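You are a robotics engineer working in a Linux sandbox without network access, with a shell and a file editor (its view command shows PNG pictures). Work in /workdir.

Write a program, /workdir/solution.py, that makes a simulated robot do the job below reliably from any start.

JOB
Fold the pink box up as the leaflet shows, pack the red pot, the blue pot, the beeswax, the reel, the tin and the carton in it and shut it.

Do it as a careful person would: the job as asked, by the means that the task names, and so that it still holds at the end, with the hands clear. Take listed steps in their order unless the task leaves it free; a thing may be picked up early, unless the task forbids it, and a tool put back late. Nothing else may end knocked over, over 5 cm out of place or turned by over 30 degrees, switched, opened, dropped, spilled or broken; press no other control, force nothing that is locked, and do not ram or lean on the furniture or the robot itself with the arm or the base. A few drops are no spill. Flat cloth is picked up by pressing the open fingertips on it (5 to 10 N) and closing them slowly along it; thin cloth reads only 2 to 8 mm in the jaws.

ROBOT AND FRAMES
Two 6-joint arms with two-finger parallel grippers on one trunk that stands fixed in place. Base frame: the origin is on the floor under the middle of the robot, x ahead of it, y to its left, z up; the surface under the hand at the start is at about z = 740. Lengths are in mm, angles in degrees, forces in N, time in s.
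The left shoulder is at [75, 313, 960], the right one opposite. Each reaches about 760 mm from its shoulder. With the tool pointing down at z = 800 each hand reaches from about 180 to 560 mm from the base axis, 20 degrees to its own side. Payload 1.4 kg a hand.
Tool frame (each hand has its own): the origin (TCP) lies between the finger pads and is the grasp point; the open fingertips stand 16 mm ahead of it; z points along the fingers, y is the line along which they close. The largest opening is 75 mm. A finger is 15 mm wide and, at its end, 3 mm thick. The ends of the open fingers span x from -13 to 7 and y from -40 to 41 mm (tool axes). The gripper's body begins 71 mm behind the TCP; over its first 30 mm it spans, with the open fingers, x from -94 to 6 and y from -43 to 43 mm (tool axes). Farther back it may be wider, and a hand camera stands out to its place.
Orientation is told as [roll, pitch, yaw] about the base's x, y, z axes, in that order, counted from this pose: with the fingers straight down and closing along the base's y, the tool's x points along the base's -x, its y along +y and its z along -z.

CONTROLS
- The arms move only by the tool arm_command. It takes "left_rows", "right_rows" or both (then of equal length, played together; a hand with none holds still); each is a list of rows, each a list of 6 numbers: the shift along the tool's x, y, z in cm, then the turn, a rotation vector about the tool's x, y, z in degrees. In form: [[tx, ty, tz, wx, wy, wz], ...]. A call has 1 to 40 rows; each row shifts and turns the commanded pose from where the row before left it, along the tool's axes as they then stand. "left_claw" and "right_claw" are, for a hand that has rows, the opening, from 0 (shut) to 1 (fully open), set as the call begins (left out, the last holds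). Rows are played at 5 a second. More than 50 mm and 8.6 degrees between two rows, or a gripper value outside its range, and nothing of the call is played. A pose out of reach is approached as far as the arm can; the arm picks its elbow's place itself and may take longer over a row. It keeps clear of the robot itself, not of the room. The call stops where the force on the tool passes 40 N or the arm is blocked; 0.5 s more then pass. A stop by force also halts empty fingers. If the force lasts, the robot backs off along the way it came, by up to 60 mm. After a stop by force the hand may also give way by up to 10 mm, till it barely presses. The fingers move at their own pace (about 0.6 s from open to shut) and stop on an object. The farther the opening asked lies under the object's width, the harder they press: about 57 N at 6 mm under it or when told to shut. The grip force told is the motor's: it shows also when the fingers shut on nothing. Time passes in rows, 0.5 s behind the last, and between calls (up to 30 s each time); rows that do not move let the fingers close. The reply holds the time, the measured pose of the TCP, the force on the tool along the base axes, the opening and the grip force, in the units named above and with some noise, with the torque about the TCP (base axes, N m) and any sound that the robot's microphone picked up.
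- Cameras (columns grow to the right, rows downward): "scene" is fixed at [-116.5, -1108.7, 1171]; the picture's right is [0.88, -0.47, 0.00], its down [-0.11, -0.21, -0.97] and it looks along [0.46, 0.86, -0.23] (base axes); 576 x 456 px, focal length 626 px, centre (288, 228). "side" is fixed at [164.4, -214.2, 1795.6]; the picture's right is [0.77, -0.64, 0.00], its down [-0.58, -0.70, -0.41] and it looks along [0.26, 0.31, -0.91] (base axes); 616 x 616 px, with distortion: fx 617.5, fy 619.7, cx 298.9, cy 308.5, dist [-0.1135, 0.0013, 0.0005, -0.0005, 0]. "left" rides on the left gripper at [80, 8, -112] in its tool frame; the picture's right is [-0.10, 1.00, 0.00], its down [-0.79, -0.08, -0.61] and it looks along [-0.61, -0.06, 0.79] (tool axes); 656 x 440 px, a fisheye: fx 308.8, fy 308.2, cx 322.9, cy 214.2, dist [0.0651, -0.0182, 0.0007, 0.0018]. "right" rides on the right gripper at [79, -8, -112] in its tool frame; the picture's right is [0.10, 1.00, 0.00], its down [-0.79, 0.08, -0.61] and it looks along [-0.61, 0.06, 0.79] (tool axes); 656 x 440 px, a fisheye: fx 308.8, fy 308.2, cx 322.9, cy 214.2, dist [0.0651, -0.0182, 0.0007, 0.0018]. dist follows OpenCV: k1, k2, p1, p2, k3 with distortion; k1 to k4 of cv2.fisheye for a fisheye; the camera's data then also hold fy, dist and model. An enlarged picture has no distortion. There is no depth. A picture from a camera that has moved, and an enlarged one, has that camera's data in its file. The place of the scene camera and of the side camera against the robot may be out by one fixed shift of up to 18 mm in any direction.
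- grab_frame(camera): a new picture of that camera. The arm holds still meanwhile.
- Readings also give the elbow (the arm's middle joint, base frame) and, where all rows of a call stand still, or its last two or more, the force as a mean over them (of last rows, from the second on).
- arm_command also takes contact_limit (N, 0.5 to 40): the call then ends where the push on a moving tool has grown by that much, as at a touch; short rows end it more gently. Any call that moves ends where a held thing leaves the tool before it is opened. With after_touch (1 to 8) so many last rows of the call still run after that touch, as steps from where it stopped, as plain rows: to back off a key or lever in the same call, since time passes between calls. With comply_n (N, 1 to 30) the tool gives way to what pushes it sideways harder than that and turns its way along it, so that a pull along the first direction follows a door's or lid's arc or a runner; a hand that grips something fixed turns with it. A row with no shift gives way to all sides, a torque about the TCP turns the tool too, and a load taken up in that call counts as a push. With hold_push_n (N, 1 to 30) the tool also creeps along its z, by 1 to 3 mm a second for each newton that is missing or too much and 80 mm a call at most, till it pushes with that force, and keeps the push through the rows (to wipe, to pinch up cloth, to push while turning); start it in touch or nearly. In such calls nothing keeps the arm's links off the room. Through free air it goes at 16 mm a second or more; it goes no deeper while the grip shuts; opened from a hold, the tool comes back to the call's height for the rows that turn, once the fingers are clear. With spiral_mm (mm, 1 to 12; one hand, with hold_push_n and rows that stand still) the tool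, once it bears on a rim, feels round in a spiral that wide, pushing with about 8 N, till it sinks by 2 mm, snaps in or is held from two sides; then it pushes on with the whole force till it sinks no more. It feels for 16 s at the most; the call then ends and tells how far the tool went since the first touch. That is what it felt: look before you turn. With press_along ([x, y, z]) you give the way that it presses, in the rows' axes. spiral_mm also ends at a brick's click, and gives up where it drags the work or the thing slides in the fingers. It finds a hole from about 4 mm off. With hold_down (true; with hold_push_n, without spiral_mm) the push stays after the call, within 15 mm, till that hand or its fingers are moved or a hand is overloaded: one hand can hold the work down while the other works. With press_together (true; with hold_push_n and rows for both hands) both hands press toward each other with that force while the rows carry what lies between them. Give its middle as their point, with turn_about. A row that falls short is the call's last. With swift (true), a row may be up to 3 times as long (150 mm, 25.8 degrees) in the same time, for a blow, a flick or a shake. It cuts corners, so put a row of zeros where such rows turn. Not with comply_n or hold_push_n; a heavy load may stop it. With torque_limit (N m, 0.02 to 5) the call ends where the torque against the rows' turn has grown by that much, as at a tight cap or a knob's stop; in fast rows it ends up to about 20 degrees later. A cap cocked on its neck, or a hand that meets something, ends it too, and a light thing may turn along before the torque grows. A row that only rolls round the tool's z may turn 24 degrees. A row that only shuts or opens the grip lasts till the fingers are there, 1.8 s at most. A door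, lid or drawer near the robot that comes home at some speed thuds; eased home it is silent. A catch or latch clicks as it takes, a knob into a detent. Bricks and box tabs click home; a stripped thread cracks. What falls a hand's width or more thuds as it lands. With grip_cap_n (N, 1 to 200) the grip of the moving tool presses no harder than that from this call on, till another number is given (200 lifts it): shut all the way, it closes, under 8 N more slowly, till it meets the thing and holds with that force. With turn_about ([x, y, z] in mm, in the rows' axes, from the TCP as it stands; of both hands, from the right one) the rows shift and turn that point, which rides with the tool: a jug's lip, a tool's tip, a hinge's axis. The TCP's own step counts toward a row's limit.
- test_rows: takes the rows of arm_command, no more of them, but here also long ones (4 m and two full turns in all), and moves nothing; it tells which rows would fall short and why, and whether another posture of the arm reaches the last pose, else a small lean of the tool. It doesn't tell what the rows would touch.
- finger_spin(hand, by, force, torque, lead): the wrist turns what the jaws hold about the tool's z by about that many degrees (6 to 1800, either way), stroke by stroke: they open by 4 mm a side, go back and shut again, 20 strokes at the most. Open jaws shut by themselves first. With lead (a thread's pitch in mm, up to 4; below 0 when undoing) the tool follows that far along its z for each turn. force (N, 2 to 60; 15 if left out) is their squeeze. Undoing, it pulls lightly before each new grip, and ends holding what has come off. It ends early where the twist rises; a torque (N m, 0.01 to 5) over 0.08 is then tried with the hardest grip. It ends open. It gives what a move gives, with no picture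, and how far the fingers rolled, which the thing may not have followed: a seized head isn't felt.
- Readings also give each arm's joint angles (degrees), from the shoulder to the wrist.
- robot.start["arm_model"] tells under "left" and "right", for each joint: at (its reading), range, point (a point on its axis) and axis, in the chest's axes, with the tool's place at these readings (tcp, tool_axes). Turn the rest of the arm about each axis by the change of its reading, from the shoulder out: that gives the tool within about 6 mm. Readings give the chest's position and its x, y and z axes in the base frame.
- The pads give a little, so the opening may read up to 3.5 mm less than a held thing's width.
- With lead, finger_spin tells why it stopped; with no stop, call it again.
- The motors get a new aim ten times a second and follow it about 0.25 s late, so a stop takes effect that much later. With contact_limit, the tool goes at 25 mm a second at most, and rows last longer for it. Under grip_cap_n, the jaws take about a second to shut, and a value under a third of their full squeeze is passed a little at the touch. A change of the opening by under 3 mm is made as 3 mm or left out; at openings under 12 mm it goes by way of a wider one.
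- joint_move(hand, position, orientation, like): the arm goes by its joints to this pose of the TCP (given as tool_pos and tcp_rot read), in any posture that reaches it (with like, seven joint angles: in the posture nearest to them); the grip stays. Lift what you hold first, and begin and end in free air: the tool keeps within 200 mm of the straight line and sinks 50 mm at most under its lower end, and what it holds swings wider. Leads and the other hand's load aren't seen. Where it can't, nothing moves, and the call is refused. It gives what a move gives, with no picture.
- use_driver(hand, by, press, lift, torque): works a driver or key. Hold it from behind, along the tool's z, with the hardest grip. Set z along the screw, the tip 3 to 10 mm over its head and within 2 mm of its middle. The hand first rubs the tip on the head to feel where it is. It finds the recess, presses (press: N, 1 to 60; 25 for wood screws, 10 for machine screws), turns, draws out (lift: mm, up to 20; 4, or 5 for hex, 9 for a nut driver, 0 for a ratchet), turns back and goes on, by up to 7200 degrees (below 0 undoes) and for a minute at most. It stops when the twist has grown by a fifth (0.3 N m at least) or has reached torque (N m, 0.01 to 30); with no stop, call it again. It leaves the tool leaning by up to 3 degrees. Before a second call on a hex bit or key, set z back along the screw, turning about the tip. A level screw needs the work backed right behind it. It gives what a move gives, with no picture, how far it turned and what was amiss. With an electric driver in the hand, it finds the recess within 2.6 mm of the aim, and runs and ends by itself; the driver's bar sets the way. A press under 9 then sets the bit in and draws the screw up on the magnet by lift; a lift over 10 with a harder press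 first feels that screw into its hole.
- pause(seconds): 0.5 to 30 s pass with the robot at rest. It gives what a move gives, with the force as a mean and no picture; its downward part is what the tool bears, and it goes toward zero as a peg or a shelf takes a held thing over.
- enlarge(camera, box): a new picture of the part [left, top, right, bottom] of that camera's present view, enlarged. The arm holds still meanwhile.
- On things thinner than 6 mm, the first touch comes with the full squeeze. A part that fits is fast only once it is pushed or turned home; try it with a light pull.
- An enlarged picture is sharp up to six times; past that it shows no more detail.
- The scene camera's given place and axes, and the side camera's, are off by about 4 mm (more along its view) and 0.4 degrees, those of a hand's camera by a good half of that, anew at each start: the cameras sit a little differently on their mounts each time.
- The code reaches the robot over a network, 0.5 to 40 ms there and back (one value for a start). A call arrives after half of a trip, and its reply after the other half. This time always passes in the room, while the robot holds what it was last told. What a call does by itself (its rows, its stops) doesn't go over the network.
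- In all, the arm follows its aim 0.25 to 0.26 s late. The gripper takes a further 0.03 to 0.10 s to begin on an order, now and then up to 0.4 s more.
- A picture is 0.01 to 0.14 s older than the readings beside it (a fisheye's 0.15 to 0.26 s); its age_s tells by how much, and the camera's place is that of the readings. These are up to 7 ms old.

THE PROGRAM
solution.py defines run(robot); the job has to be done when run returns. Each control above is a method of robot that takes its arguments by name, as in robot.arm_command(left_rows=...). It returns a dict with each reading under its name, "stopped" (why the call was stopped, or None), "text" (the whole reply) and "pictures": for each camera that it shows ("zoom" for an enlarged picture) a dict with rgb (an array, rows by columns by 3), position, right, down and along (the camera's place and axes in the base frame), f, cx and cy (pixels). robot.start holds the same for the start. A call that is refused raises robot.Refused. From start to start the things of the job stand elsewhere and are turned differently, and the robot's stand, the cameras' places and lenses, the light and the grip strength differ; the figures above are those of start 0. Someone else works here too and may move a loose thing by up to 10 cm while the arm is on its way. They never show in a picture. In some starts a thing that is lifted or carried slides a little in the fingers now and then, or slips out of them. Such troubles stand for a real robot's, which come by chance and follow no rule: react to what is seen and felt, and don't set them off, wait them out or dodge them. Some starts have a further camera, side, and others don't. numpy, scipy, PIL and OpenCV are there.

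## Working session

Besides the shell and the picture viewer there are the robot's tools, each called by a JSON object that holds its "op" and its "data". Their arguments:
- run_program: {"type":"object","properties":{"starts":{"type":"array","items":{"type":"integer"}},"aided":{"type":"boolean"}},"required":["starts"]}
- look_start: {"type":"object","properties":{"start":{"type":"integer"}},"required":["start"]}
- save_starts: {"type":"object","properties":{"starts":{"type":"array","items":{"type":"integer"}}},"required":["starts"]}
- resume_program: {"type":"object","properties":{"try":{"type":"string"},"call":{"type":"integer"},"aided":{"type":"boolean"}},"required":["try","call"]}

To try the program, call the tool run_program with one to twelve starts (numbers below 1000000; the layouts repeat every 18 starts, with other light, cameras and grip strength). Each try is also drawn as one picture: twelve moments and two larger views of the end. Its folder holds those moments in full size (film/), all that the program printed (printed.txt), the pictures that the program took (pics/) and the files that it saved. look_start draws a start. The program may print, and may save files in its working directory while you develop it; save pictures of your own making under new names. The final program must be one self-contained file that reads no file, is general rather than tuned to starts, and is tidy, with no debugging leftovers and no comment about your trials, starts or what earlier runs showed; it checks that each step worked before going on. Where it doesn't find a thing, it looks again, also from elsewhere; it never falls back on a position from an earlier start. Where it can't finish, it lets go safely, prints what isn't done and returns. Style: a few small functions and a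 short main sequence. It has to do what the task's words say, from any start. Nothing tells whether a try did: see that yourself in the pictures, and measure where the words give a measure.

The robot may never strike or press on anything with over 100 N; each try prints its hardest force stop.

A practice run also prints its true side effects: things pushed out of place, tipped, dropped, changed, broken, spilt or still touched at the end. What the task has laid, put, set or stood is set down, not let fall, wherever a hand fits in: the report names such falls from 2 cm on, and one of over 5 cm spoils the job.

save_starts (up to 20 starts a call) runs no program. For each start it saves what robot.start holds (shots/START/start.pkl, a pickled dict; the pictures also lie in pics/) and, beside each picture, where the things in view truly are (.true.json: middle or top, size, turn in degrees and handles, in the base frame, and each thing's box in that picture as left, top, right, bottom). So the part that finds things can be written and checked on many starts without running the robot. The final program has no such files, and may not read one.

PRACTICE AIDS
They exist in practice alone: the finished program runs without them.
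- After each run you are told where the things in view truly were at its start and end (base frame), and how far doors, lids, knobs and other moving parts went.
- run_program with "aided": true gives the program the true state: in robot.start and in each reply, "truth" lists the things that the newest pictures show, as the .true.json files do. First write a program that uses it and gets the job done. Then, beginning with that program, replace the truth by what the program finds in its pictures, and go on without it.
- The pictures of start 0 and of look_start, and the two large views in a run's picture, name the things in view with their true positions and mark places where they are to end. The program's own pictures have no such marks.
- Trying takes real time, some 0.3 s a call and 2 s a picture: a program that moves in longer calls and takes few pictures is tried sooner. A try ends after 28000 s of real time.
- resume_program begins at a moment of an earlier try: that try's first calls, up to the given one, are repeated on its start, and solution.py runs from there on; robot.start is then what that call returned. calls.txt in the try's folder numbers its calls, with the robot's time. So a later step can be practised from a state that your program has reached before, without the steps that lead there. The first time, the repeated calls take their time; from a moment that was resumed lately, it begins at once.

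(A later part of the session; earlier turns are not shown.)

```bash
cd /workdir; cat dev/c4_goods.py; cat mkfinal.py
```

```text
# The things to pack, and how they are found in a picture

class Good:
    """A thing to pack: half its length and width, its height, its colour, its place in the box and where it lies."""

    def __init__(self, name, half, height, colour, place):
        self.name, self.half, self.height, self.colour, self.place = name, np.array(half, float), height, colour, place
        self.round, self.spot, self.yaw, self.veer = half[0] == half[1], None, 0.0, 0

    def beyond(self, d, yaw):
        """How far the offsets d from its middle lie outside its footprint."""
        if self.round:
            return np.linalg.norm(d, axis=-1) - self.half[0]
        return (np.abs(d @ rotv([0, 0, yaw])[:2, :2]) - self.half).max(-1)

    def hull(self, margin=0.0):
        """Points round its top and its foot."""
        rim = np.array([heading(a)[:2] for a in range(0, 360, 20)])
        rim *= self.half + margin if self.round else 1 / np.abs(rim / (self.half + margin)).max(1)[:, None]
        return np.array([(*p, TABLE + z) for p in self.spot + rim @ rotv([0, 0, self.yaw])[:2, :2].T for z in (9 - margin, self.height + margin)])


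def goods():
    return [Good('red pot', (19, 19), 22, (0.84, -0.41, -0.43), (32, 52)),
            Good('blue pot', (19, 19), 22, (-0.36, -0.11, 0.47), (-30, 52)),
            Good('beeswax', (18.7, 18.7), 18, (0.38, 0.1, -0.48), (-32, 11)),
            Good('reel', (23, 23), 20, (0.03, -0.25, 0.22), (24, 9)),
            Good('tin', (17.5, 17.5), 19, None, (37, -32)),
            Good('carton', (25, 17), 21, (-0.11, 0.32, -0.21), (-24, -28))]


def chroma(rgb):
    mean = rgb.mean(-1, keepdims=True)
    return (rgb - mean) / (mean + 12)


def tint(rgb, colour):
    """How much of this colour each pixel has, from 0 to 1."""
    c, k = chroma(rgb), np.array(colour, np.float32)
    along = c @ k / (k @ k)
    across = np.linalg.norm(c - along[..., None] * k, axis=-1) / np.linalg.norm(k)
    return np.clip(2.2 * (along - across) - 0.6, 0, 1)


def mean_over(image, weights):
    return cv2.filter2D(image, -1, (weights / np.abs(weights).sum()).astype(np.float32), borderType=cv2.BORDER_CONSTANT)


def rim_score(rgb, d, cell, radii):
    """How well the picture's edges run along circles of these radii."""
    r = np.linalg.norm(d, axis=2)
    slope = np.gradient(cv2.GaussianBlur(np.log(rgb.mean(2) + 10), (0, 0), 1.2 / cell), cell)
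    slope, out = slope[0] + 1j * slope[1], (d[..., 0] + 1j * d[..., 1]) / (r + 1e-9)
    line, rims = slope**2 / (np.abs(slope)**2 + 0.006**2), np.any([np.abs(r - radius) < 1.3 for radius in radii], 0)
    return mean_over(line.real, rims * (out**2).real) + mean_over(line.imag, rims * (out**2).imag)


def tin_score(top, foot, d, cell):
    """The tin has no colour, a pale label and round edges."""
    r, light = np.linalg.norm(d, axis=2), np.log(top.mean(2) + 10)
    other = np.max([tint(top, goods()[3].colour), pink(top), np.linalg.norm(chroma(top), axis=2) > 0.45, top.max(2) < 62], 0).astype(np.float32)
    dull = np.clip(mean_over(light, np.abs(r - 21) < 7) - mean_over(light, np.abs(r - 8.5) < 3), -0.06, 0.3)
    return 0.6 * rim_score(top, d, cell, (12.7, 17.5)) + 0.2 * rim_score(foot, d, cell, [17.5]) - 2 * dull - 4 * mean_over(other, r < 18)


def slant(C, X):
    """How much further the camera is from these points than above them."""
    return np.linalg.norm(X - C[:3, 3], axis=-1) / (C[2, 3] - X[..., 2])


def likeness(good, pic, C, centre, half, cell, floor):
    """Places round centre, how much the picture looks like the thing standing at each, and its turn there."""
    n = int(39 / cell)
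    (X, top), (_, foot) = (overhead(pic, C, centre, half + n * cell, cell, floor + z) for z in (good.height, 2))
    d = cell * (np.indices((2 * n + 1, 2 * n + 1)).transpose(1, 2, 0) - n)
    r, yaws = np.linalg.norm(d, axis=2), np.arange(0, 180, 180 if good.round else 6)
    if good.name == 'tin':
        scores = [tin_score(top, foot, d, cell)]
    elif good.name == 'reel':
        scores = [mean_over(tint(top, good.colour), r < 12) - 1.6 * mean_over(tint(top, good.colour), np.abs(r - 18) < 4)]
    else:
        face = tint(top, good.colour)
        solid = np.minimum(face, tint(foot, good.colour))
        face, label = (face, 0.4 * mean_over(face, r < 11)) if good.round else ((face + solid) / 2, 0.2)
        scores = [mean_over(face, np.abs(out + 2.7) < 2.3) - mean_over(solid, np.abs(out - 3.5) < 2.5) - label for out in (good.beyond(d, a) for a in yaws)]
    sure = (slant(C, X) < 2.2) & (np.hypot(X[..., 0], np.abs(X[..., 1]) - 300) < 815)
    return [a[n:-n, n:-n] for a in (X, np.max(scores, 0) * sure, yaws[np.argmax(scores, 0)])]


def spot_good(bot, good, views, centre, half, cell, floor=0.0):
    """Note where the views show the thing, trusting the steeper ones more; False if they don't.

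    A search of a small patch asks for less, so that it finds a thing that is partly hidden or lies on its edge.
    """
    finds, least = [], 0.6 if good.colour is None else 0.38 if half > 200 else 0.22
    for pic, C in views:
        X, score, yaw = likeness(good, pic, C, centre, half, cell, TABLE + floor)
        for g in bot.goods:
            if g is not good and g.spot is not None and good.name == 'tin':
                score[np.linalg.norm(X[..., :2] - g.spot, axis=2) < 22] = 0
        i = np.unravel_index(score.argmax(), score.shape)
        print(f'   {good.name} {score[i]:.2f}', X[i][:2], yaw[i], 'was', good.spot, true_spot(bot, good)) if len(views) == 1 or score[i] > 0.38 else 0
        if score[i] > least:
            finds.append((score[i] - 0.25 * slant(C, X[i]), X[i][:2], float(yaw[i])))
    if finds:
        _, good.spot, good.yaw = max(finds, key=lambda find: find[0])
    return bool(finds)


def bare_table(bot, pic, C, cell=4):
    """Places on the table, and how much room round each is free of all but the things to pack."""
    X, rgb = overhead(pic, C, (450, 0), 460, cell)
    slope = np.hypot(*np.gradient(cv2.GaussianBlur(np.log(rgb.mean(2) + 10), (0, 0), 0.8), cell))
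    bare = (slope < 0.008) & (rgb.mean(2) > 70) & (np.linalg.norm(chroma(rgb), axis=2) < 0.3)
    for g in bot.goods:
        if g.spot is not None:
            bare |= np.linalg.norm(X[..., :2] - g.spot - 0.04 * (g.spot - C[:2, 3]), axis=2) < g.half[0] + 20
    return X[::3, ::3, :2].reshape(-1, 2), cell * cv2.distanceTransform(bare.astype(np.uint8), cv2.DIST_L2, 5)[::3, ::3].ravel()
"""Builds the tidy solution.py from dev/."""
import ast, io, re, sys, tokenize
WIDTH = 120
src = ''.join(open(f'/workdir/dev/{n}.py').read() for n in 'a_base b_arm c_box c2_find c5_fit c3_cal c4_goods f_sk g_lid h_pack z_main'.split())
src = src[:src.index('STEPS = [')] + open('/workdir/dev/zz_final.py').read()
src = src.replace("""        self.last = self.robot.grab_frame(camera=h)
        return self.balanced(h, self.last['pictures'][h])""", """        return self.balanced(h, self.robot.grab_frame(camera=h)['pictures'][h])""")
DEV = re.compile(r"\s*(report\(|checkpoint\(|keep\(|told\(|print\(f?'   |if lean: print|if stop or short: print|print\('calibrated'|if truth\(|bot\.fit = fit|.*  # dev$)")
lines = [l for l in src.split('\n') if not DEV.match(l)]
src = '\n'.join(lines)
before = ast.dump(ast.parse(src))


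def scan(text):
    """Break candidates in one logical line: (index, stack of open brackets' indices, kind)."""
    stack, out, i, quote = [], [], 0, None
    while i < len(text):
        c = text[i]
        if quote:
            quote = None if c == quote else quote
        elif c in '\'"':
            quote = c
        elif c == '#':
            break
        elif c in '([{':
            stack.append(i)
        elif c in ')]}':
            stack.pop()
        elif c == ' ' and stack and text[i - 1] not in ' \n' and text[i + 1] != ' ':
            rest = text[i + 1:]
            kind = (0 if re.match(r'for ', rest) else 1 if text[i - 1] == ',' and not re.search(r'(for|lambda) [\w, ()]*$', text[stack[-1]:i]) else
                    1.5 if re.match(r'(if|else|and|or) ', rest) else 2.2 if re.match(r'[-+&|] ', rest) else 2.8 if re.match(r'[*@/] ', rest) else None)
            if kind is not None:
                out.append((i, list(stack), kind))
        i += 1
    return out


def wrap(text):
    """Re-breaks a logical line, aligned with the opening brackets."""
    for _ in range(12):
        rows = text.split('\n')
        long = next((k for k, r in enumerate(rows) if len(r) > WIDTH), None)
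        if long is None:
            return text
        a = sum(len(r) + 1 for r in rows[:long])
        b = a + len(rows[long])
        best = None
        for i, stack, kind in scan(text):
            if a < i < b and i - a <= WIDTH:
                col = stack[-1] - (text.rfind('\n', 0, stack[-1]) + 1) + 1
                left = col + b - i - 1
                if col >= i - a - 4:
                    continue
                cost = 3 * len(stack) + kind + (left > WIDTH) * 3.5 + (WIDTH - (i - a)) / 60 + (b - i < 16) * 1.2
                if best is None or cost < best[0]:
                    best = cost, i, col
        if best is None:
            return text
        text = text[:best[1]] + '\n' + ' ' * best[2] + text[best[1] + 1:]
    return text


lines, out, at = src.split('\n'), [], 0
first = None
for t in tokenize.generate_tokens(io.StringIO(src).readline):
    if first is None and t.type not in (tokenize.NL, tokenize.COMMENT, tokenize.INDENT, tokenize.DEDENT, tokenize.ENDMARKER):
        first = t.start[0] - 1
    if t.type == tokenize.NEWLINE:
        text = '\n'.join(lines[first:t.end[0]])
        out += lines[at:first] + [text if '"""' in text else wrap(text)]
        at, first = t.end[0], None
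src = '\n'.join(out + lines[at:])
assert ast.dump(ast.parse(src)) == before
src = re.sub(r'\n{4,}', '\n\n\n', src)
src = re.sub(r'\n\n\n# (Geometry|The arms|The box\'s shape.*|Calibration|The things to pack.*|Moves about.*|Folding|The back wall and.*|The lid.*|Moving the things|The job)\n\n',
             lambda m: '\n\n\n# ' + f'--- {m[1]} '.ljust(WIDTH - 2, '-') + '\n\n', src)
open(sys.argv[1] if len(sys.argv) > 1 else '/workdir/solution.py', 'w').write(src.rstrip() + '\n')
for k, l in enumerate(src.split('\n')):
    if len(l) > WIDTH:
        print('LONG', k + 1, len(l), l.strip()[:200])
tree = ast.parse(src)
names = [n.id for n in ast.walk(tree) if isinstance(n, ast.Name) and isinstance(n.ctx, ast.Load)] + [n.attr for n in ast.walk(tree) if isinstance(n, ast.Attribute) and isinstance(n.ctx, ast.Load)]
for n in ast.walk(tree):
    if isinstance(n, (ast.FunctionDef, ast.ClassDef)) and n.name not in names and n.name not in ('run', '__init__'):
        print('UNUSED def', n.name)
    if isinstance(n, ast.FunctionDef):
        loads = {m.id for m in ast.walk(n) if isinstance(m, ast.Name) and isinstance(m.ctx, ast.Load)}
        for v in {m.id for m in ast.walk(n) if isinstance(m, ast.Name) and isinstance(m.ctx, ast.Store)} | {a.arg for a in n.args.args}:
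            if v not in loads and v not in ('_', 'self'):
                print('UNUSED', v, 'in', n.name)
import builtins
defined = set(dir(builtins)) | {n.id for n in ast.walk(tree) if isinstance(n, ast.Name) and isinstance(n.ctx, ast.Store)} | {n.name for n in ast.walk(tree) if isinstance(n, (ast.FunctionDef, ast.ClassDef, ast.ExceptHandler))} | {n.arg for n in ast.walk(tree) if isinstance(n, ast.arg)} | {(n.asname or n.name) for n in ast.walk(tree) if isinstance(n, ast.alias)}
print('undefined:', {n.id for n in ast.walk(tree) if isinstance(n, ast.Name)} - defined, 'lines', src.count('\n'))
```

```bash
cd /workdir; cat dev/g_lid.py
```

```text
# The back wall and the lid

def grip_front(bot):
    """Hold the box by its front wall."""
    h = bot.front
    at = lambda z, f=0: finger(bot, np.array([0, -78.5, z]), V, UP, near(bot), 0, -f * UP)
    reach(bot, h, at(100), 28)
    move(bot, h, [at(60), at(27)], step=15)
    move(bot, h, at(27), 0, hold=3)
    move(bot, h, at(27, 6))
    bot.held = h, at(27, 6)[1]
    report(bot, 'gripped', bot.box, [h])


def free_front(bot):
    h = bot.front
    at = lambda z: finger(bot, np.array([0, -78.5, z]), V, UP, near(bot))
    bot.held = None
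    move(bot, h, at(27), 28, hold=2)
    move(bot, h, [at(62), finger(bot, np.array([0, -140, 70]), V, turned(UP, -V, 20), near(bot))], step=20)


def steer(bot, goals, more, tries=3):
    """Go to waypoints against loads that are only roughly known; `more` gathers the push that makes up the lag."""
    for _ in range(tries):
        bot.go(step=8, **{h: (T, push + more[h]) for h, (T, push) in goals.items()})
        late = [bot.arms[h] for h, (T, _) in goals.items() if gap(bot.arms[h].now, T)[0] > 1.8]
        for arm in late:
            push = more[arm.name] + 0.7 * np.linalg.solve(arm.give(arm.aim), arm.aim - arm.q)
            more[arm.name] = push * min(1, 30 / gap(arm.command(arm.aim, 0, push), arm.chain(arm.aim)[0])[0])
        if not late:
            break
    report(bot, f'  steer {_}', bot.box, list(goals))


def on_lid(back, lid, s, off=0.0):
    """The point s along the lid and off its outside, at these angles of the back wall and the lid."""
    return apply(panel_poses({'back': back, 'lid': lid})['lid'], [0, 129.5 + s, -off])


def behind_lid(bot, tip, slope, f=0.0):
    """A waypoint for the shut fingers that push the lid up from below, the lid standing at slope."""
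    side = turned(V, near(bot), np.clip(95 - slope, 0, 20))
    return finger(bot, tip, side, turned(UP, side, np.clip(150 - slope, 0, 62)), near(bot), 0, f * turned(UP, -V, slope))


def lid_path(bot, slope=0):
    """Waypoints that push the lid up from the slope it has."""
    steps = ((24, 14, 140), (36, 21, 130), (48, 27, 125), (60, 32, 115), (70, 36, 100), (82, 34, 75))
    return [behind_lid(bot, on_lid(b, l, s), b + l, b / 40) for b, l, s in steps if b + l > slope]


def push_lid(bot):
    """Push the lid up from behind, and the back wall with it. To get under a low lid, the tray is tipped forward."""
    h, back, lid, grip = bot.back, bot.angles['back'], bot.angles['lid'], bot.arms[bot.front].goal
    low, longer = on_lid(back, lid, 153)[2] < 60, 30 * (bot.angles['flap'] < 30)
    tipped = [about(apply(bot.box, -83 * V), a * bot.box[:3, 0]) @ grip for a in (0, 8, 16, 24)]
    if low:
        move(bot, bot.front, tipped, hold=1)
        report(bot, 'tipped', bot.box)
        back, lid = 20, 0
    reach(bot, h, behind_lid(bot, np.array([0, 335 + longer, 110]), 0), 0)
    move(bot, h, [behind_lid(bot, on_lid(back, lid, s, 18), back + lid) for s in (195 + longer, 125)], step=12)
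    if low:
        report(bot, 'under', bot.box)
        move(bot, bot.front, tipped[::-1] + [(grip, bot.held[1])])
        report(bot, 'set down', bot.box)
    move(bot, h, lid_path(bot, back + lid), step=12, hold=1)
    report(bot, 'upright', bot.box)


def raise_back(bot):
    """While one hand holds the front wall, the other folds the back wall up, till it keeps the lid off the table."""
    for _ in range(4):
        park(bot, bot.back)
        look(bot, bot.front, 0, ['back lid'], near(bot), 230)
        look(bot, bot.front, -20, [])
        if bot.angles['back'] > 25:
            bot.hands = [bot.front]
            return
        grip_front(bot)
        push_lid(bot)
        down = [T for T, _ in lid_path(bot)[-2:0:-1]]
        move(bot, bot.back, down + [behind_lid(bot, np.array([0, 320, 110]), 40)], step=15)
        park(bot, bot.back)
        free_front(bot)
    raise Failed('the back wall does not stand')


def lay_on_lid(bot):
    """Press the lid down and hold it, so that the table backs it; the tray tips up meanwhile."""
    back, lid = bot.angles['back'], bot.angles['lid']
    arc = [on_lid(back, lid, 12, -70)] + [on_lid(back * t, lid * t, 12, -off) for t, off in ((1, 12), (1, 3), (0.7, 3), (0.45, 3))]
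    hold(bot, bot.front, 142, arc=arc)
    bot.angles.update(back=0.0, lid=0.0)


def set_upright(bot):
    """Lift the lid by its flap till the box stands on its tray again."""
    def at(back, lift=0):
        T = panel_poses({'back': back, 'lid': back / 12, 'flap': bot.angles['flap']})['flap']
        return finger(bot, apply(T, [0, 300 + lift, CARD / 2]), T[:3, 2], turned(T[:3, 1], near(bot), 14), near(bot))[0]

    h = bot.back
    reach(bot, h, at(0, 50), 26)
    move(bot, h, at(0), step=15)
    move(bot, h, at(0), 0, hold=3)
    report(bot, 'flap held', bot.box, [h])
    let_go(bot, bot.front)
    report(bot, 'let go', bot.box, [h])
    move(bot, h, [at(back) for back in range(4, 37, 4)], step=15, hold=1)
    report(bot, 'lifted', bot.box, [h])
    move(bot, h, at(36), 26, hold=2)
    move(bot, h, at(36, 55), step=20)
    report(bot, 'freed', bot.box, [h])
    bot.angles.update(back=36.0, lid=3.0)


def fold_lid_edges(bot):
    """Fold the lid's wings and its flap."""
    h = bot.back
    check = lambda: look(bot, h, 265, ['wing+', 'wing-'])
    lay_on_lid(bot)
    check()
    for s in -near(bot)[0] * np.array([1, -1]):
        c = Crease(named('wing', s), h, (72.2 * s, 235), s * U, 40, V, 44, (0, 12) if s == near(bot)[0] else (5, 0))
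        crease(bot, c, check, 88, 163, 12, 18)
    c = Crease('flap', h, (14 * near(bot)[0], 283), V, 39.6, near(bot), 38)
    crease(bot, c, lambda: look(bot, h, 300, ['flap'], near(bot)), 48, 112, 0)
    checkpoint(bot, 'flap')
    set_upright(bot)
    raise_back(bot)


def astride(bot, slope, back, press=2.5, stop=0.0, off=0.0):
    """A waypoint with one finger on the lid and the other behind the back wall."""
    heel = apply(panel_poses({'back': back})['back'], [0, 81.5 + 39, 0])
    toe = min((on_lid(back, slope - back, s) for s in range(55, 90)), key=lambda p: abs(np.linalg.norm(p - heel) - 76))
    line = unit(toe - heel)
    up = np.cross(line, U)
    return finger(bot, heel + off * up, line, up, near(bot), -37.5, press * turned(UP, -V, slope) - stop * V)


def ahead(bot, v, z, force=(0, 0, 0), lean=42):
    """A waypoint for the shut fingers that lean in from the front."""
    return finger(bot, np.array([0, v, z]), V, turned(UP, -V, lean), near(bot), 0, force)


def lag(bot, h, way):
    """How far the hand stands behind this waypoint, along the box."""
    return (apply(bot.arms[h].now, TIP * UP) - apply(way[0], TIP * UP)) @ bot.box[:3, 1]


def clamp(bot, steps):
    """Clamp the box between the two hands; gives the back hand's shift against the model."""
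    front = lambda f: ahead(bot, -85.2, 30, f * V)
    move(bot, bot.front, [ahead(bot, -140, 35), front(0.7)], 0, step=15)
    for slope, back, f, off in steps:
        way = astride(bot, slope, back, 2.4, f, off)
        bot.go(step=8, hold=1, **{bot.back: way, bot.front: front(f + 0.7)}, **claw(bot.back, 75))
        report(bot, 'clamp', bot.box)
    bot.box = bot.box @ pose(lag(bot, bot.front, front(0)) * V)
    return pose(lag(bot, bot.back, astride(bot, slope, back)) * bot.box[:3, 1])


def tuck_flap(bot, shift, deeper):
    """Lead the flap down behind the front wall while the other hand lowers the lid; False if the lid sticks."""
    h, guide, box, more = bot.back, bot.front, bot.box, dict.fromkeys(HANDS, NO_PUSH)

    def backing(slope, press=2.6, stop=0.0):
        T, push = astride(bot, slope, 90, press, stop)
        return shift @ box @ inv(bot.box) @ T, push

    steer(bot, {h: backing(154), guide: ahead(bot, -91, 30)}, more)
    move(bot, guide, [ahead(bot, -135, 35), ahead(bot, -125, 97, lean=-3)], step=15)
    easy = bot.arms[h].force[2]
    for slope, v, z, lean, f in ((154, -106, 97, -3, 0), (155, -94, 94, -3, 1), (155, -85, 91, 0, 2), (155, -77, 87, 10, 3), (156, -70, 81, 22, 3.5),
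                                 (159, -69, 74, 32, 3.5), (163, -69, 66, 40, 3), (167, -71, 58, 42, 3), (170, -73, 55, 42, 2.5), (173, -82, 60, 42, 0)):
        tip = ahead(bot, v + deeper * (v > -75), z + 1.5 * deeper, f * V, lean)
        steer(bot, {h: backing(slope, 2.6 + 0.3 * f * (slope < 158), 0.9 * f), guide: tip}, more)
        bot.box = box @ pose(lag(bot, h, backing(slope)) * V)
        stuck = bot.arms[h].now[2, 3] > backing(slope)[0][2, 3] + 7 or bot.arms[h].force[2] > easy + 6
        if stuck:
            move(bot, h, backing(152), step=8)
            break
    move(bot, guide, [ahead(bot, -130, 85), ahead(bot, -150, 115)], step=15)
    report(bot, 'left', bot.box)
    return not stuck


def flap_juts(bot):
    """How far the flap shows beyond the line of the front wall's foot, which is taken from the wall's bare end."""
    h = bot.front
    reach(bot, h, finger(bot, np.array([0, -112, 110]), V, turned(UP, near(bot), 8), near(bot)), 75, hold=2)
    pic = bot.picture(h)
    keep(bot, 'flap', h, pic)
    X, rgb = overhead(pic, pose(TABLE * UP) @ inv(bot.box) @ bot.arms[h].eye(), (0, -85), 95, 0.5)
    u, card = X[:, 0, 0] * near(bot)[0], cv2.morphologyEx(np.uint8(pink(rgb)), cv2.MORPH_OPEN, np.ones((3, 3)))[:, 90:]
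    edge, end = card.argmax(1) * 0.5, u[card[:, :130].any(1)].max()
    middle = np.abs(u - end + 80) < 35
    line = np.polyval(np.polyfit(u[middle], edge[middle], 1), u)
    print('   juts', keep.n, np.median((edge - line)[np.abs(u - end + 9) < 5]))
    return np.median((edge - line)[np.abs(u - end + 9) < 5])


def shut_lid(bot):
    """Bring the lid over, tuck its flap in, press it home and see that it stays."""
    h = bot.back
    grip_front(bot)
    push_lid(bot)
    free_front(bot)
    steps = ((135, 70, 0, 10), (135, 70, 0, 0), (142, 82, 1.5, 0), (148, 90, 3, 0), (154, 90, 3, 0))
    for deeper in (0, 2, 4, -1, 3):
        if tuck_flap(bot, clamp(bot, steps), deeper) and flap_juts(bot) < 3.5:
            break
        move(bot, h, astride(bot, 154, 86), step=8)
        steps = steps[-1:]
    else:
        raise Failed('the flap does not go in')
    for press, stop in ((7, 1), (11, 2)):
        move(bot, h, astride(bot, 181, 89, press, stop), hold=1)
        report(bot, f'push {press}', bot.box, [h])
    move(bot, h, [pose(bot.box[:3, :3] @ d) @ bot.arms[h].now for d in (3 * V + 4 * UP, 40 * V + 50 * UP, 150 * V + 90 * UP)], step=15)
    report(bot, 'off', bot.box, [h])
    park(bot, h)
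    bot.angles.update(back=88, lid=93, flap=87)
    look(bot, bot.front, 0, ['lid'], near(bot), 230)
    if bot.angles['lid'] < 72:
        raise Failed('the lid does not stay shut')
```

```bash
cd /workdir; cp -r dev dev_bak_118; python3 mkfinal.py && python3 -m py_compile solution.py && cp solution.py final_C.py; grep -n "truth\|checkpoint\|report(\|keep(\|open(\|pickle\|print" solution.py
```

```text
undefined: set() lines 1817
740:        """How far the offsets d from its middle lie outside its footprint."""
1785:            print(f'The {h} hand is not parked.')
1815:                print(f'Stopped: {error}. Not done: ' + ', '.join(words for words, _ in todo) + '.')
1817:    print('The box is folded, packed and shut.')
```

{"op": "run_program", "data": {"starts": [127,128,129,130,131,132,133,134,135,136,137,138], "aided": false}}

```text
start 127: the program ran to its end; ended at 1318 s after 695 calls; force stops 0; side effects: none; picture: runs/119_start127/film.png
truly, at the start (base frame, mm): pink box middle [385.0, -34.0, 741.0], turned -15.0 degrees; red pot middle [639.0, 81.0, 751.0], turned -147.0 degrees; pink box inside top [386.0, -32.0, 743.0], turned -15.0 degrees; blue pot middle [632.0, -15.0, 751.0], turned 95.0 degrees; beeswax middle [605.0, -109.0, 749.0], turned 114.0 degrees; reel middle [597.0, 172.0, 750.0], turned -11.0 degrees; tin middle [530.0, -170.0, 749.0], turned 162.0 degrees; carton middle [640.0, -225.0, 750.0], turned 173.0 degrees; pink box left back ear middle [316.0, 94.0, 741.0], turned to 0.0 degrees (shut 90.0, open 0.0); pink box inner wall middle [344.0, -188.0, 741.0], turned to 0.0 degrees (shut 90.0, open 0.0); pink box wall top middle [351.0, -162.0, 741.0], turned to -0.0 degrees (shut 90.0, open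 0.0); pink box back wall middle [413.0, 68.0, 741.0], turned to -0.0 degrees (shut 90.0, open 0.0); pink box front wall middle [358.0, -136.0, 741.0], turned to -0.0 degrees (shut 90.0, open 0.0); pink box left side middle [288.0, -8.0, 741.0], turned to -0.0 degrees (shut 90.0, open 0.0); pink box left lid wing middle [352.0, 192.0, 741.0], turned to 0.0 degrees (shut 90.0, open 0.0); pink box right front ear middle [454.0, -164.0, 741.0], turned to -0.0 degrees (shut 90.0, open 0.0)
truly, at the end (base frame, mm): pink box middle [386.0, -35.0, 741.0], turned -1.0 degrees; red pot middle [420.0, 17.0, 754.0], turned -144.0 degrees; pink box inside top [386.0, -33.0, 743.0], turned -1.0 degrees; blue pot middle [358.0, 19.0, 754.0], turned 157.0 degrees; beeswax middle [356.0, -23.0, 752.0], turned -178.0 degrees; reel middle [411.0, -24.0, 753.0], turned -51.0 degrees; tin middle [423.0, -72.0, 752.0], turned -126.0 degrees; carton middle [363.0, -61.0, 753.0], turned 180.0 degrees; pink box lid middle [386.0, -28.0, 786.0], turned to 94.9 degrees (shut 90.0, open 0.0); pink box left lid wing middle [315.0, -29.0, 768.0], turned to 93.0 degrees (shut 90.0, open 0.0); pink box left side middle [309.0, -34.0, 766.0], turned to 89.6 degrees (shut 90.0, open 0.0); pink box wall top middle [385.0, -113.0, 790.0], turned to 86.9 degrees (shut 90.0, open 0.0); pink box left back ear middle [337.0, 44.0, 766.0], turned to 90.1 degrees (shut 90.0, open 0.0); pink box left front ear middle [338.0, -113.0, 766.0], turned to 89.6 degrees (shut 90.0, open 0.0); pink box inner wall middle [385.0, -110.0, 766.0], turned to 92.2 degrees (shut 90.0, open 0.0); pink box back wall middle [387.0, 48.0, 766.0], turned to 87.6 degrees (shut 90.0, open 0.0)
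truly, parts that move: pink box left back ear turns from 90 (shut) to 0 (open) degrees: 0 at the start, -76 to 172.1 on the way, 90.1 at the end; pink box inner wall turns from 90 (shut) to 0 (open) degrees: 0 at the start, 0 to 108.4 on the way, 92.2 at the end; pink box wall top turns from 90 (shut) to 0 (open) degrees: -0 at the start, -0.1 to 97.6 on the way, 86.9 at the end; pink box back wall turns from 90 (shut) to 0 (open) degrees: -0 at the start, -0.5 to 90.6 on the way, 87.6 at the end; pink box front wall turns from 90 (shut) to 0 (open) degrees: -0 at the start, -0.3 to 90.6 on the way, 89.4 at the end; pink box left side turns from 90 (shut) to 0 (open) degrees: -0 at the start, -0 to 160.8 on the way, 89.6 at the end; pink box left lid wing turns from 90 (shut) to 0 (open) degrees: 0 at the start, 0 to 172 on the way, 93 at the end; pink box right front ear turns from 90 (shut) to 0 (open) degrees: -0 at the start, -37.2 to 172.1 on the way, 89.6 at the end
The box is folded, packed and shut.

start 128: the program ran to its end; ended at 1372 s after 717 calls; force stops 0; side effects: none; picture: runs/119_start128/film.png
truly, at the start (base frame, mm): pink box middle [446.0, -51.0, 741.0], turned -13.0 degrees; red pot middle [702.0, 137.0, 751.0], turned 158.0 degrees; pink box inside top [446.0, -49.0, 743.0], turned -13.0 degrees; blue pot middle [625.0, -87.0, 751.0], turned 131.0 degrees; beeswax middle [581.0, -231.0, 749.0], turned 137.0 degrees; reel middle [727.0, -65.0, 750.0], turned 64.0 degrees; tin middle [650.0, -266.0, 749.0], turned -176.0 degrees; carton middle [575.0, -318.0, 750.0], turned 4.0 degrees; pink box inner wall middle [409.0, -207.0, 741.0], turned to 0.0 degrees (shut 90.0, open 0.0); pink box left front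 ear middle [323.0, -133.0, 741.0], turned to -0.0 degrees (shut 90.0, open 0.0); pink box wall top middle [416.0, -181.0, 741.0], turned to -0.0 degrees (shut 90.0, open 0.0); pink box front wall middle [422.0, -154.0, 741.0], turned to -0.0 degrees (shut 90.0, open 0.0); pink box left side middle [348.0, -28.0, 741.0], turned to -0.0 degrees (shut 90.0, open 0.0); pink box right front ear middle [519.0, -178.0, 741.0], turned to -0.0 degrees (shut 90.0, open 0.0); pink box right side middle [544.0, -74.0, 741.0], turned to -0.0 degrees (shut 90.0, open 0.0); purple t-shirt middle [497.0, 569.0, 765.0], its own corners (two of the hem, then the upper outer ends) [[430.0, 567.0, 742.0], [496.0, 544.0, 767.0], [474.0, 649.0, 741.0], [476.0, 491.0, 741.0]], the middle of its top edge [567.0, 641.0, 741.0], 20% lying open
truly, at the end (base frame, mm): pink box middle [389.0, -36.0, 741.0], turned 2.0 degrees; red pot middle [420.0, 14.0, 754.0], turned 160.0 degrees; pink box inside top [389.0, -34.0, 743.0], turned 2.0 degrees; blue pot middle [359.0, 11.0, 754.0], turned -158.0 degrees; beeswax middle [361.0, -26.0, 752.0], turned -128.0 degrees; reel middle [415.0, -29.0, 753.0], turned 139.0 degrees; tin middle [428.0, -69.0, 752.0], turned -88.0 degrees; carton middle [367.0, -65.0, 753.0], turned 1.0 degrees; pink box lid middle [389.0, -29.0, 786.0], turned to 94.8 degrees (shut 90.0, open 0.0); pink box left lid wing middle [318.0, -34.0, 768.0], turned to 92.8 degrees (shut 90.0, open 0.0); pink box left side middle [313.0, -39.0, 766.0], turned to 89.6 degrees (shut 90.0, open 0.0); pink box wall top middle [392.0, -115.0, 790.0], turned to 87.6 degrees (shut 90.0, open 0.0); pink box left back ear middle [337.0, 40.0, 766.0], turned to 89.8 degrees (shut 90.0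, open 0.0); pink box left front ear middle [345.0, -116.0, 766.0], turned to 89.6 degrees (shut 90.0, open 0.0); pink box inner wall middle [392.0, -111.0, 766.0], turned to 91.6 degrees (shut 90.0, open 0.0); pink box back wall middle [386.0, 47.0, 766.0], turned to 87.5 degrees (shut 90.0, open 0.0)
truly, parts that move: pink box inner wall turns from 90 (shut) to 0 (open) degrees: 0 at the start, 0 to 106.6 on the way, 91.6 at the end; pink box left front ear turns from 90 (shut) to 0 (open) degrees: -0 at the start, -74.8 to 172.1 on the way, 89.6 at the end; pink box wall top turns from 90 (shut) to 0 (open) degrees: -0 at the start, -1.1 to 97.6 on the way, 87.6 at the end; pink box front wall turns from 90 (shut) to 0 (open) degrees: -0 at the start, -0.2 to 90.6 on the way, 89.4 at the end; pink box left side turns from 90 (shut) to 0 (open) degrees: -0 at the start, -0 to 160.5 on the way, 89.6 at the end; pink box right front ear turns from 90 (shut) to 0 (open) degrees: -0 at the start, -39.8 to 172.1 on the way, 89.6 at the end; pink box right side turns from 90 (shut) to 0 (open) degrees: -0 at the start, -0 to 149.6 on the way, 90.4 at the end; pink box left back ear turns from 90 (shut) to 0 (open) degrees: 0 at the start, -74.8 to 172.1 on the way, 89.8 at the end
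The box is folded, packed and shut.

start 129: the program ran to its end; ended at 1448 s after 765 calls; force stops 1, the hardest at 40 N; side effects: none; picture: runs/119_start129/film.png
truly, at the start (base frame, mm): pink box middle [401.0, 26.0, 741.0], turned 29.0 degrees; red pot middle [600.0, 359.0, 751.0], turned -87.0 degrees; pink box inside top [400.0, 27.0, 743.0], turned 29.0 degrees; blue pot middle [676.0, 117.0, 751.0], turned 113.0 degrees; beeswax middle [611.0, -129.0, 749.0], turned -129.0 degrees; reel middle [589.0, 82.0, 750.0], turned 80.0 degrees; tin middle [605.0, 295.0, 749.0], turned 70.0 degrees; carton middle [639.0, -10.0, 750.0], turned -139.0 degrees; teal peg bar middle [436.0, -478.0, 753.0], turned -87.0 degrees; pink peg bar middle [486.0, -482.0, 753.0], turned 88.0 degrees; pink peg bar middle [536.0, -478.0, 753.0], turned -89.0 degrees; purple t-shirt middle [447.0, 719.0, 765.0], its own corners (two of the hem, then the upper outer ends) [[380.0, 717.0, 742.0], [446.0, 694.0, 767.0], [424.0, 799.0, 741.0], [426.0, 641.0, 741.0]], the middle of its top edge [517.0, 791.0, 741.0], 20% lying open; yellow peg bar middle [586.0, -482.0, 753.0], turned -87.0 degrees; teal peg bar middle [636.0, -478.0, 753.0], turned -92.0 degrees; pink box lid flap middle [255.0, 290.0, 741.0], turned to 0.0 degrees (shut 90.0, open 0.0); stud rail middle [654.0, -608.0, 748.0], turned -1.0 degrees
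truly, at the end (base frame, mm): pink box middle [403.0, -41.0, 741.0], turned 0.0 degrees; red pot middle [436.0, 13.0, 754.0], turned -83.0 degrees; pink box inside top [403.0, -40.0, 743.0], turned 0.0 degrees; blue pot middle [374.0, 10.0, 754.0], turned 122.0 degrees; beeswax middle [373.0, -29.0, 752.0], turned -56.0 degrees; reel middle [429.0, -29.0, 753.0], turned -51.0 degrees; tin middle [441.0, -72.0, 752.0], turned 24.0 degrees; carton middle [380.0, -69.0, 753.0], turned -1.0 degrees; pink box lid middle [403.0, -34.0, 786.0], turned to 94.9 degrees (shut 90.0, open 0.0); pink box left lid wing middle [332.0, -37.0, 768.0], turned to 93.4 degrees (shut 90.0, open 0.0); pink box left side middle [327.0, -41.0, 766.0], turned to 89.7 degrees (shut 90.0, open 0.0); pink box wall top middle [403.0, -120.0, 790.0], turned to 87.2 degrees (shut 90.0, open 0.0); pink box left back ear middle [354.0, 37.0, 766.0], turned to 90.0 degrees (shut 90.0, open 0.0); pink box left front ear middle [356.0, -120.0, 766.0], turned to 89.6 degrees (shut 90.0, open 0.0); pink box inner wall middle [403.0, -116.0, 766.0], turned to 91.9 degrees (shut 90.0, open 0.0); pink box back wall middle [403.0, 41.0, 766.0], turned to 87.6 degrees (shut 90.0, open 0.0)
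truly, parts that move: pink box lid flap turns from 90 (shut) to 0 (open) degrees: 0 at the start, 0 to 112 on the way, 84.8 at the end; pink box lid turns from 90 (shut) to 0 (open) degrees: -0 at the start, -0.7 to 94.9 on the way, 94.9 at the end; pink box left front ear turns from 90 (shut) to 0 (open) degrees: -0 at the start, -73.7 to 172.1 on the way, 89.6 at the end; pink box left side turns from 90 (shut) to 0 (open) degrees: -0 at the start, -0 to 160.2 on the way, 89.7 at the end; pink box back wall turns from 90 (shut) to 0 (open) degrees: -0 at the start, -0.7 to 90.5 on the way, 87.6 at the end; pink box left lid wing turns from 90 (shut) to 0 (open) degrees: 0 at the start, 0 to 172 on the way, 93.4 at the end; pink box left back ear turns from 90 (shut) to 0 (open) degrees: 0 at the start, -73.7 to 172.1 on the way, 90 at the end; pink box right lid wing turns from 90 (shut) to 0 (open) degrees: 0 at the start, 0 to 172 on the way, 94.7 at the end
The box is folded, packed and shut.

start 130: the program ran to its end; ended at 1287 s after 685 calls; force stops 0; side effects: none; picture: runs/119_start130/film.png
truly, at the start (base frame, mm): pink box middle [369.0, -75.0, 741.0], turned -10.0 degrees; red pot middle [560.0, 60.0, 751.0], turned -143.0 degrees; pink box inside top [369.0, -74.0, 743.0], turned -10.0 degrees; blue pot middle [561.0, -37.0, 751.0], turned -4.0 degrees; beeswax middle [541.0, -313.0, 749.0], turned 22.0 degrees; reel middle [577.0, 238.0, 750.0], turned 22.0 degrees; tin middle [576.0, -145.0, 749.0], turned -73.0 degrees; carton middle [666.0, -89.0, 750.0], turned -138.0 degrees; pink box wall top middle [346.0, -207.0, 741.0], turned to -0.0 degrees (shut 90.0, open 0.0); pink box inner wall middle [341.0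, -233.0, 741.0], turned to 0.0 degrees (shut 90.0, open 0.0); pink box front wall middle [351.0, -180.0, 741.0], turned to -0.0 degrees (shut 90.0, open 0.0); pink box left front ear middle [251.0, -164.0, 741.0], turned to -0.0 degrees (shut 90.0, open 0.0); pink box right front ear middle [450.0, -199.0, 741.0], turned to -0.0 degrees (shut 90.0, open 0.0); pink box left side middle [270.0, -58.0, 741.0], turned to -0.0 degrees (shut 90.0, open 0.0); pink box right side middle [468.0, -93.0, 741.0], turned to -0.0 degrees (shut 90.0, open 0.0); purple t-shirt middle [447.0, 519.0, 765.0], its own corners (two of the hem, then the upper outer ends) [[380.0, 517.0, 742.0], [446.0, 494.0, 767.0], [424.0, 599.0, 741.0], [426.0, 441.0, 741.0]], the middle of its top edge [517.0, 591.0, 741.0], 20% lying open
truly, at the end (base frame, mm): pink box middle [385.0, -42.0, 741.0], turned 0.0 degrees; red pot middle [418.0, 6.0, 754.0], turned -136.0 degrees; pink box inside top [385.0, -40.0, 743.0], turned 0.0 degrees; blue pot middle [358.0, 8.0, 754.0], turned 59.0 degrees; beeswax middle [354.0, -30.0, 752.0], turned 122.0 degrees; reel middle [413.0, -37.0, 753.0], turned 8.0 degrees; tin middle [423.0, -81.0, 752.0], turned 0.0 degrees; carton middle [363.0, -78.0, 753.0], turned -1.0 degrees; pink box lid middle [385.0, -35.0, 786.0], turned to 94.9 degrees (shut 90.0, open 0.0); pink box left lid wing middle [314.0, -37.0, 768.0], turned to 93.7 degrees (shut 90.0, open 0.0); pink box wall top middle [384.0, -120.0, 790.0], turned to 87.2 degrees (shut 90.0, open 0.0); pink box left side middle [308.0, -41.0, 766.0], turned to 89.9 degrees (shut 90.0, open 0.0); pink box left back ear middle [336.0, 37.0, 765.0], turned to 89.4 degrees (shut 90.0, open 0.0); pink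 box left front ear middle [337.0, -120.0, 766.0], turned to 89.6 degrees (shut 90.0, open 0.0); pink box inner wall middle [384.0, -117.0, 766.0], turned to 92.0 degrees (shut 90.0, open 0.0); pink box lid flap middle [384.0, -112.0, 763.0], turned to 84.8 degrees (shut 90.0, open 0.0)
truly, parts that move: pink box wall top turns from 90 (shut) to 0 (open) degrees: -0 at the start, -0.5 to 97.6 on the way, 87.2 at the end; pink box inner wall turns from 90 (shut) to 0 (open) degrees: 0 at the start, 0 to 110.9 on the way, 92 at the end; pink box front wall turns from 90 (shut) to 0 (open) degrees: -0 at the start, -0.3 to 90.6 on the way, 89.4 at the end; pink box left front ear turns from 90 (shut) to 0 (open) degrees: -0 at the start, -78.7 to 172.1 on the way, 89.6 at the end; pink box right front ear turns from 90 (shut) to 0 (open) degrees: -0 at the start, -37 to 172.1 on the way, 89.6 at the end; pink box left side turns from 90 (shut) to 0 (open) degrees: -0 at the start, -0 to 161.2 on the way, 89.9 at the end; pink box right side turns from 90 (shut) to 0 (open) degrees: -0 at the start, -0 to 148.9 on the way, 89.7 at the end; pink box left lid wing turns from 90 (shut) to 0 (open) degrees: 0 at the start, 0 to 172 on the way, 93.7 at the end
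The box is folded, packed and shut.

start 131: the program ran to its end; ended at 1339 s after 691 calls; force stops 0; side effects: none; picture: runs/119_start131/film.png
truly, at the start (base frame, mm): pink box middle [372.0, 26.0, 741.0], turned -12.0 degrees; red pot middle [597.0, 183.0, 751.0], turned -40.0 degrees; pink box inside top [372.0, 28.0, 743.0], turned -12.0 degrees; blue pot middle [603.0, 39.0, 751.0], turned 51.0 degrees; beeswax middle [510.0, -207.0, 749.0], turned 157.0 degrees; reel middle [564.0, 111.0, 750.0], turned 7.0 degrees; tin middle [611.0, -105.0, 749.0], turned -166.0 degrees; carton middle [537.0, -111.0, 750.0], turned -169.0 degrees; pink box inner wall middle [339.0, -130.0, 741.0], turned to 0.0 degrees (shut 90.0, open 0.0); pink box wall top middle [344.0, -104.0, 741.0], turned to -0.0 degrees (shut 90.0, open 0.0); pink box front wall middle [350.0, -77.0, 741.0], turned to -0.0 degrees (shut 90.0, open 0.0); pink box right front ear middle [448.0, -99.0, 741.0], turned to -0.0 degrees (shut 90.0, open 0.0); pink box left front ear middle [251.0, -58.0, 741.0], turned to -0.0 degrees (shut 90.0, open 0.0); pink box right side middle [470.0, 6.0, 741.0], turned to -0.0 degrees (shut 90.0, open 0.0); pink box left side middle [273.0, 47.0, 741.0], turned to -0.0 degrees (shut 90.0, open 0.0); pink box left lid wing middle [326.0, 250.0, 741.0], turned to 0.0 degrees (shut 90.0, open 0.0)
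truly, at the end (base frame, mm): pink box middle [392.0, -40.0, 741.0], turned -1.0 degrees; red pot middle [425.0, 8.0, 754.0], turned -15.0 degrees; pink box inside top [393.0, -38.0, 743.0], turned -1.0 degrees; blue pot middle [364.0, 13.0, 754.0], turned 98.0 degrees; beeswax middle [363.0, -30.0, 752.0], turned -127.0 degrees; reel middle [418.0, -33.0, 753.0], turned 0.0 degrees; tin middle [427.0, -73.0, 752.0], turned -97.0 degrees; carton middle [369.0, -68.0, 753.0], turned -2.0 degrees; pink box lid middle [393.0, -33.0, 787.0], turned to 94.5 degrees (shut 90.0, open 0.0); pink box left lid wing middle [322.0, -34.0, 768.0], turned to 93.4 degrees (shut 90.0, open 0.0); pink box left side middle [316.0, -38.0, 766.0], turned to 89.6 degrees (shut 90.0, open 0.0); pink box wall top middle [391.0, -118.0, 790.0], turned to 87.0 degrees (shut 90.0, open 0.0); pink box left back ear middle [345.0, 39.0, 766.0], turned to 91.1 degrees (shut 90.0, open 0.0); pink box left front ear middle [343.0, -117.0, 766.0], turned to 89.6 degrees (shut 90.0, open 0.0); pink box inner wall middle [391.0, -114.0, 766.0], turned to 92.3 degrees (shut 90.0, open 0.0); pink box lid flap middle [391.0, -110.0, 764.0], turned to 85.2 degrees (shut 90.0, open 0.0)
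truly, parts that move: pink box inner wall turns from 90 (shut) to 0 (open) degrees: 0 at the start, 0 to 109.8 on the way, 92.3 at the end; pink box wall top turns from 90 (shut) to 0 (open) degrees: -0 at the start, -0 to 97.4 on the way, 87 at the end; pink box front wall turns from 90 (shut) to 0 (open) degrees: -0 at the start, -0.2 to 90.6 on the way, 89.4 at the end; pink box right front ear turns from 90 (shut) to 0 (open) degrees: -0 at the start, -38.8 to 172.1 on the way, 89.6 at the end; pink box left front ear turns from 90 (shut) to 0 (open) degrees: -0 at the start, -68.7 to 172.1 on the way, 89.6 at the end; pink box right side turns from 90 (shut) to 0 (open) degrees: -0 at the start, -0 to 149.4 on the way, 90.7 at the end; pink box left side turns from 90 (shut) to 0 (open) degrees: -0 at the start, -0 to 159.1 on the way, 89.6 at the end; pink box left lid wing turns from 90 (shut) to 0 (open) degrees: 0 at the start, 0 to 172 on the way, 93.4 at the end
The box is folded, packed and shut.

start 132: the program ran to its end; ended at 1354 s after 730 calls; force stops 0; side effects: none; picture: runs/119_start132/film.png
truly, at the start (base frame, mm): pink box middle [391.0, -122.0, 741.0], turned 20.0 degrees; red pot middle [603.0, -155.0, 751.0], turned -132.0 degrees; pink box inside top [390.0, -120.0, 743.0], turned 20.0 degrees; blue pot middle [656.0, -3.0, 751.0], turned -93.0 degrees; beeswax middle [564.0, -310.0, 749.0], turned 87.0 degrees; reel middle [617.0, 156.0, 750.0], turned 88.0 degrees; tin middle [617.0, -226.0, 749.0], turned 75.0 degrees; carton middle [563.0, -53.0, 750.0], turned -70.0 degrees; pink box lid middle [321.0, 72.0, 741.0], turned to 0.0 degrees (shut 90.0, open 0.0); pink box right lid wing middle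 [405.0, 106.0, 741.0], turned to 0.0 degrees (shut 90.0, open 0.0); pink box lid flap middle [288.0, 162.0, 741.0], turned to 0.0 degrees (shut 90.0, open 0.0); pink box left lid wing middle [234.0, 44.0, 741.0], turned to 0.0 degrees (shut 90.0, open 0.0); pink box back wall middle [355.0, -22.0, 741.0], turned to -0.0 degrees (shut 90.0, open 0.0); pink box left front ear middle [333.0, -257.0, 741.0], turned to -0.0 degrees (shut 90.0, open 0.0); pink box right back ear middle [449.0, 12.0, 741.0], turned to 0.0 degrees (shut 90.0, open 0.0); pink box left side middle [296.0, -156.0, 741.0], turned to -0.0 degrees (shut 90.0, open 0.0)
truly, at the end (base frame, mm): pink box middle [399.0, -43.0, 741.0], turned 3.0 degrees; red pot middle [428.0, 9.0, 754.0], turned -55.0 degrees; pink box inside top [398.0, -41.0, 743.0], turned 3.0 degrees; blue pot middle [368.0, 8.0, 754.0], turned -139.0 degrees; beeswax middle [369.0, -31.0, 752.0], turned -171.0 degrees; reel middle [425.0, -34.0, 753.0], turned 84.0 degrees; tin middle [439.0, -76.0, 752.0], turned 160.0 degrees; carton middle [376.0, -68.0, 753.0], turned 3.0 degrees; pink box lid middle [398.0, -36.0, 786.0], turned to 94.8 degrees (shut 90.0, open 0.0); pink box left lid wing middle [327.0, -42.0, 768.0], turned to 92.6 degrees (shut 90.0, open 0.0); pink box left side middle [322.0, -47.0, 766.0], turned to 89.6 degrees (shut 90.0, open 0.0); pink box wall top middle [403.0, -121.0, 790.0], turned to 87.4 degrees (shut 90.0, open 0.0); pink box left back ear middle [345.0, 32.0, 766.0], turned to 90.0 degrees (shut 90.0, open 0.0); pink box left front ear middle [356.0, -124.0, 766.0], turned to 89.6 degrees (shut 90.0, open 0.0); pink box back wall middle [394.0, 40.0, 766.0], turned to 87.6 degrees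 (shut 90.0, open 0.0); pink box inner wall middle [403.0, -117.0, 766.0], turned to 91.7 degrees (shut 90.0, open 0.0)
truly, parts that move: pink box lid turns from 90 (shut) to 0 (open) degrees: 0 at the start, -0.6 to 94.8 on the way, 94.8 at the end; pink box right lid wing turns from 90 (shut) to 0 (open) degrees: 0 at the start, 0 to 172 on the way, 94.1 at the end; pink box lid flap turns from 90 (shut) to 0 (open) degrees: 0 at the start, 0 to 114 on the way, 84.9 at the end; pink box left lid wing turns from 90 (shut) to 0 (open) degrees: 0 at the start, 0 to 172 on the way, 92.6 at the end; pink box back wall turns from 90 (shut) to 0 (open) degrees: -0 at the start, -0.6 to 90.5 on the way, 87.6 at the end; pink box left front ear turns from 90 (shut) to 0 (open) degrees: -0 at the start, -64.6 to 172.1 on the way, 89.6 at the end; pink box right back ear turns from 90 (shut) to 0 (open) degrees: 0 at the start, -32.8 to 172.1 on the way, 90 at the end; pink box left side turns from 90 (shut) to 0 (open) degrees: -0 at the start, -0 to 157.9 on the way, 89.6 at the end
The box is folded, packed and shut.

start 133: the program ran to its end; ended at 1476 s after 774 calls; force stops 0; side effects: none; picture: runs/119_start133/film.png
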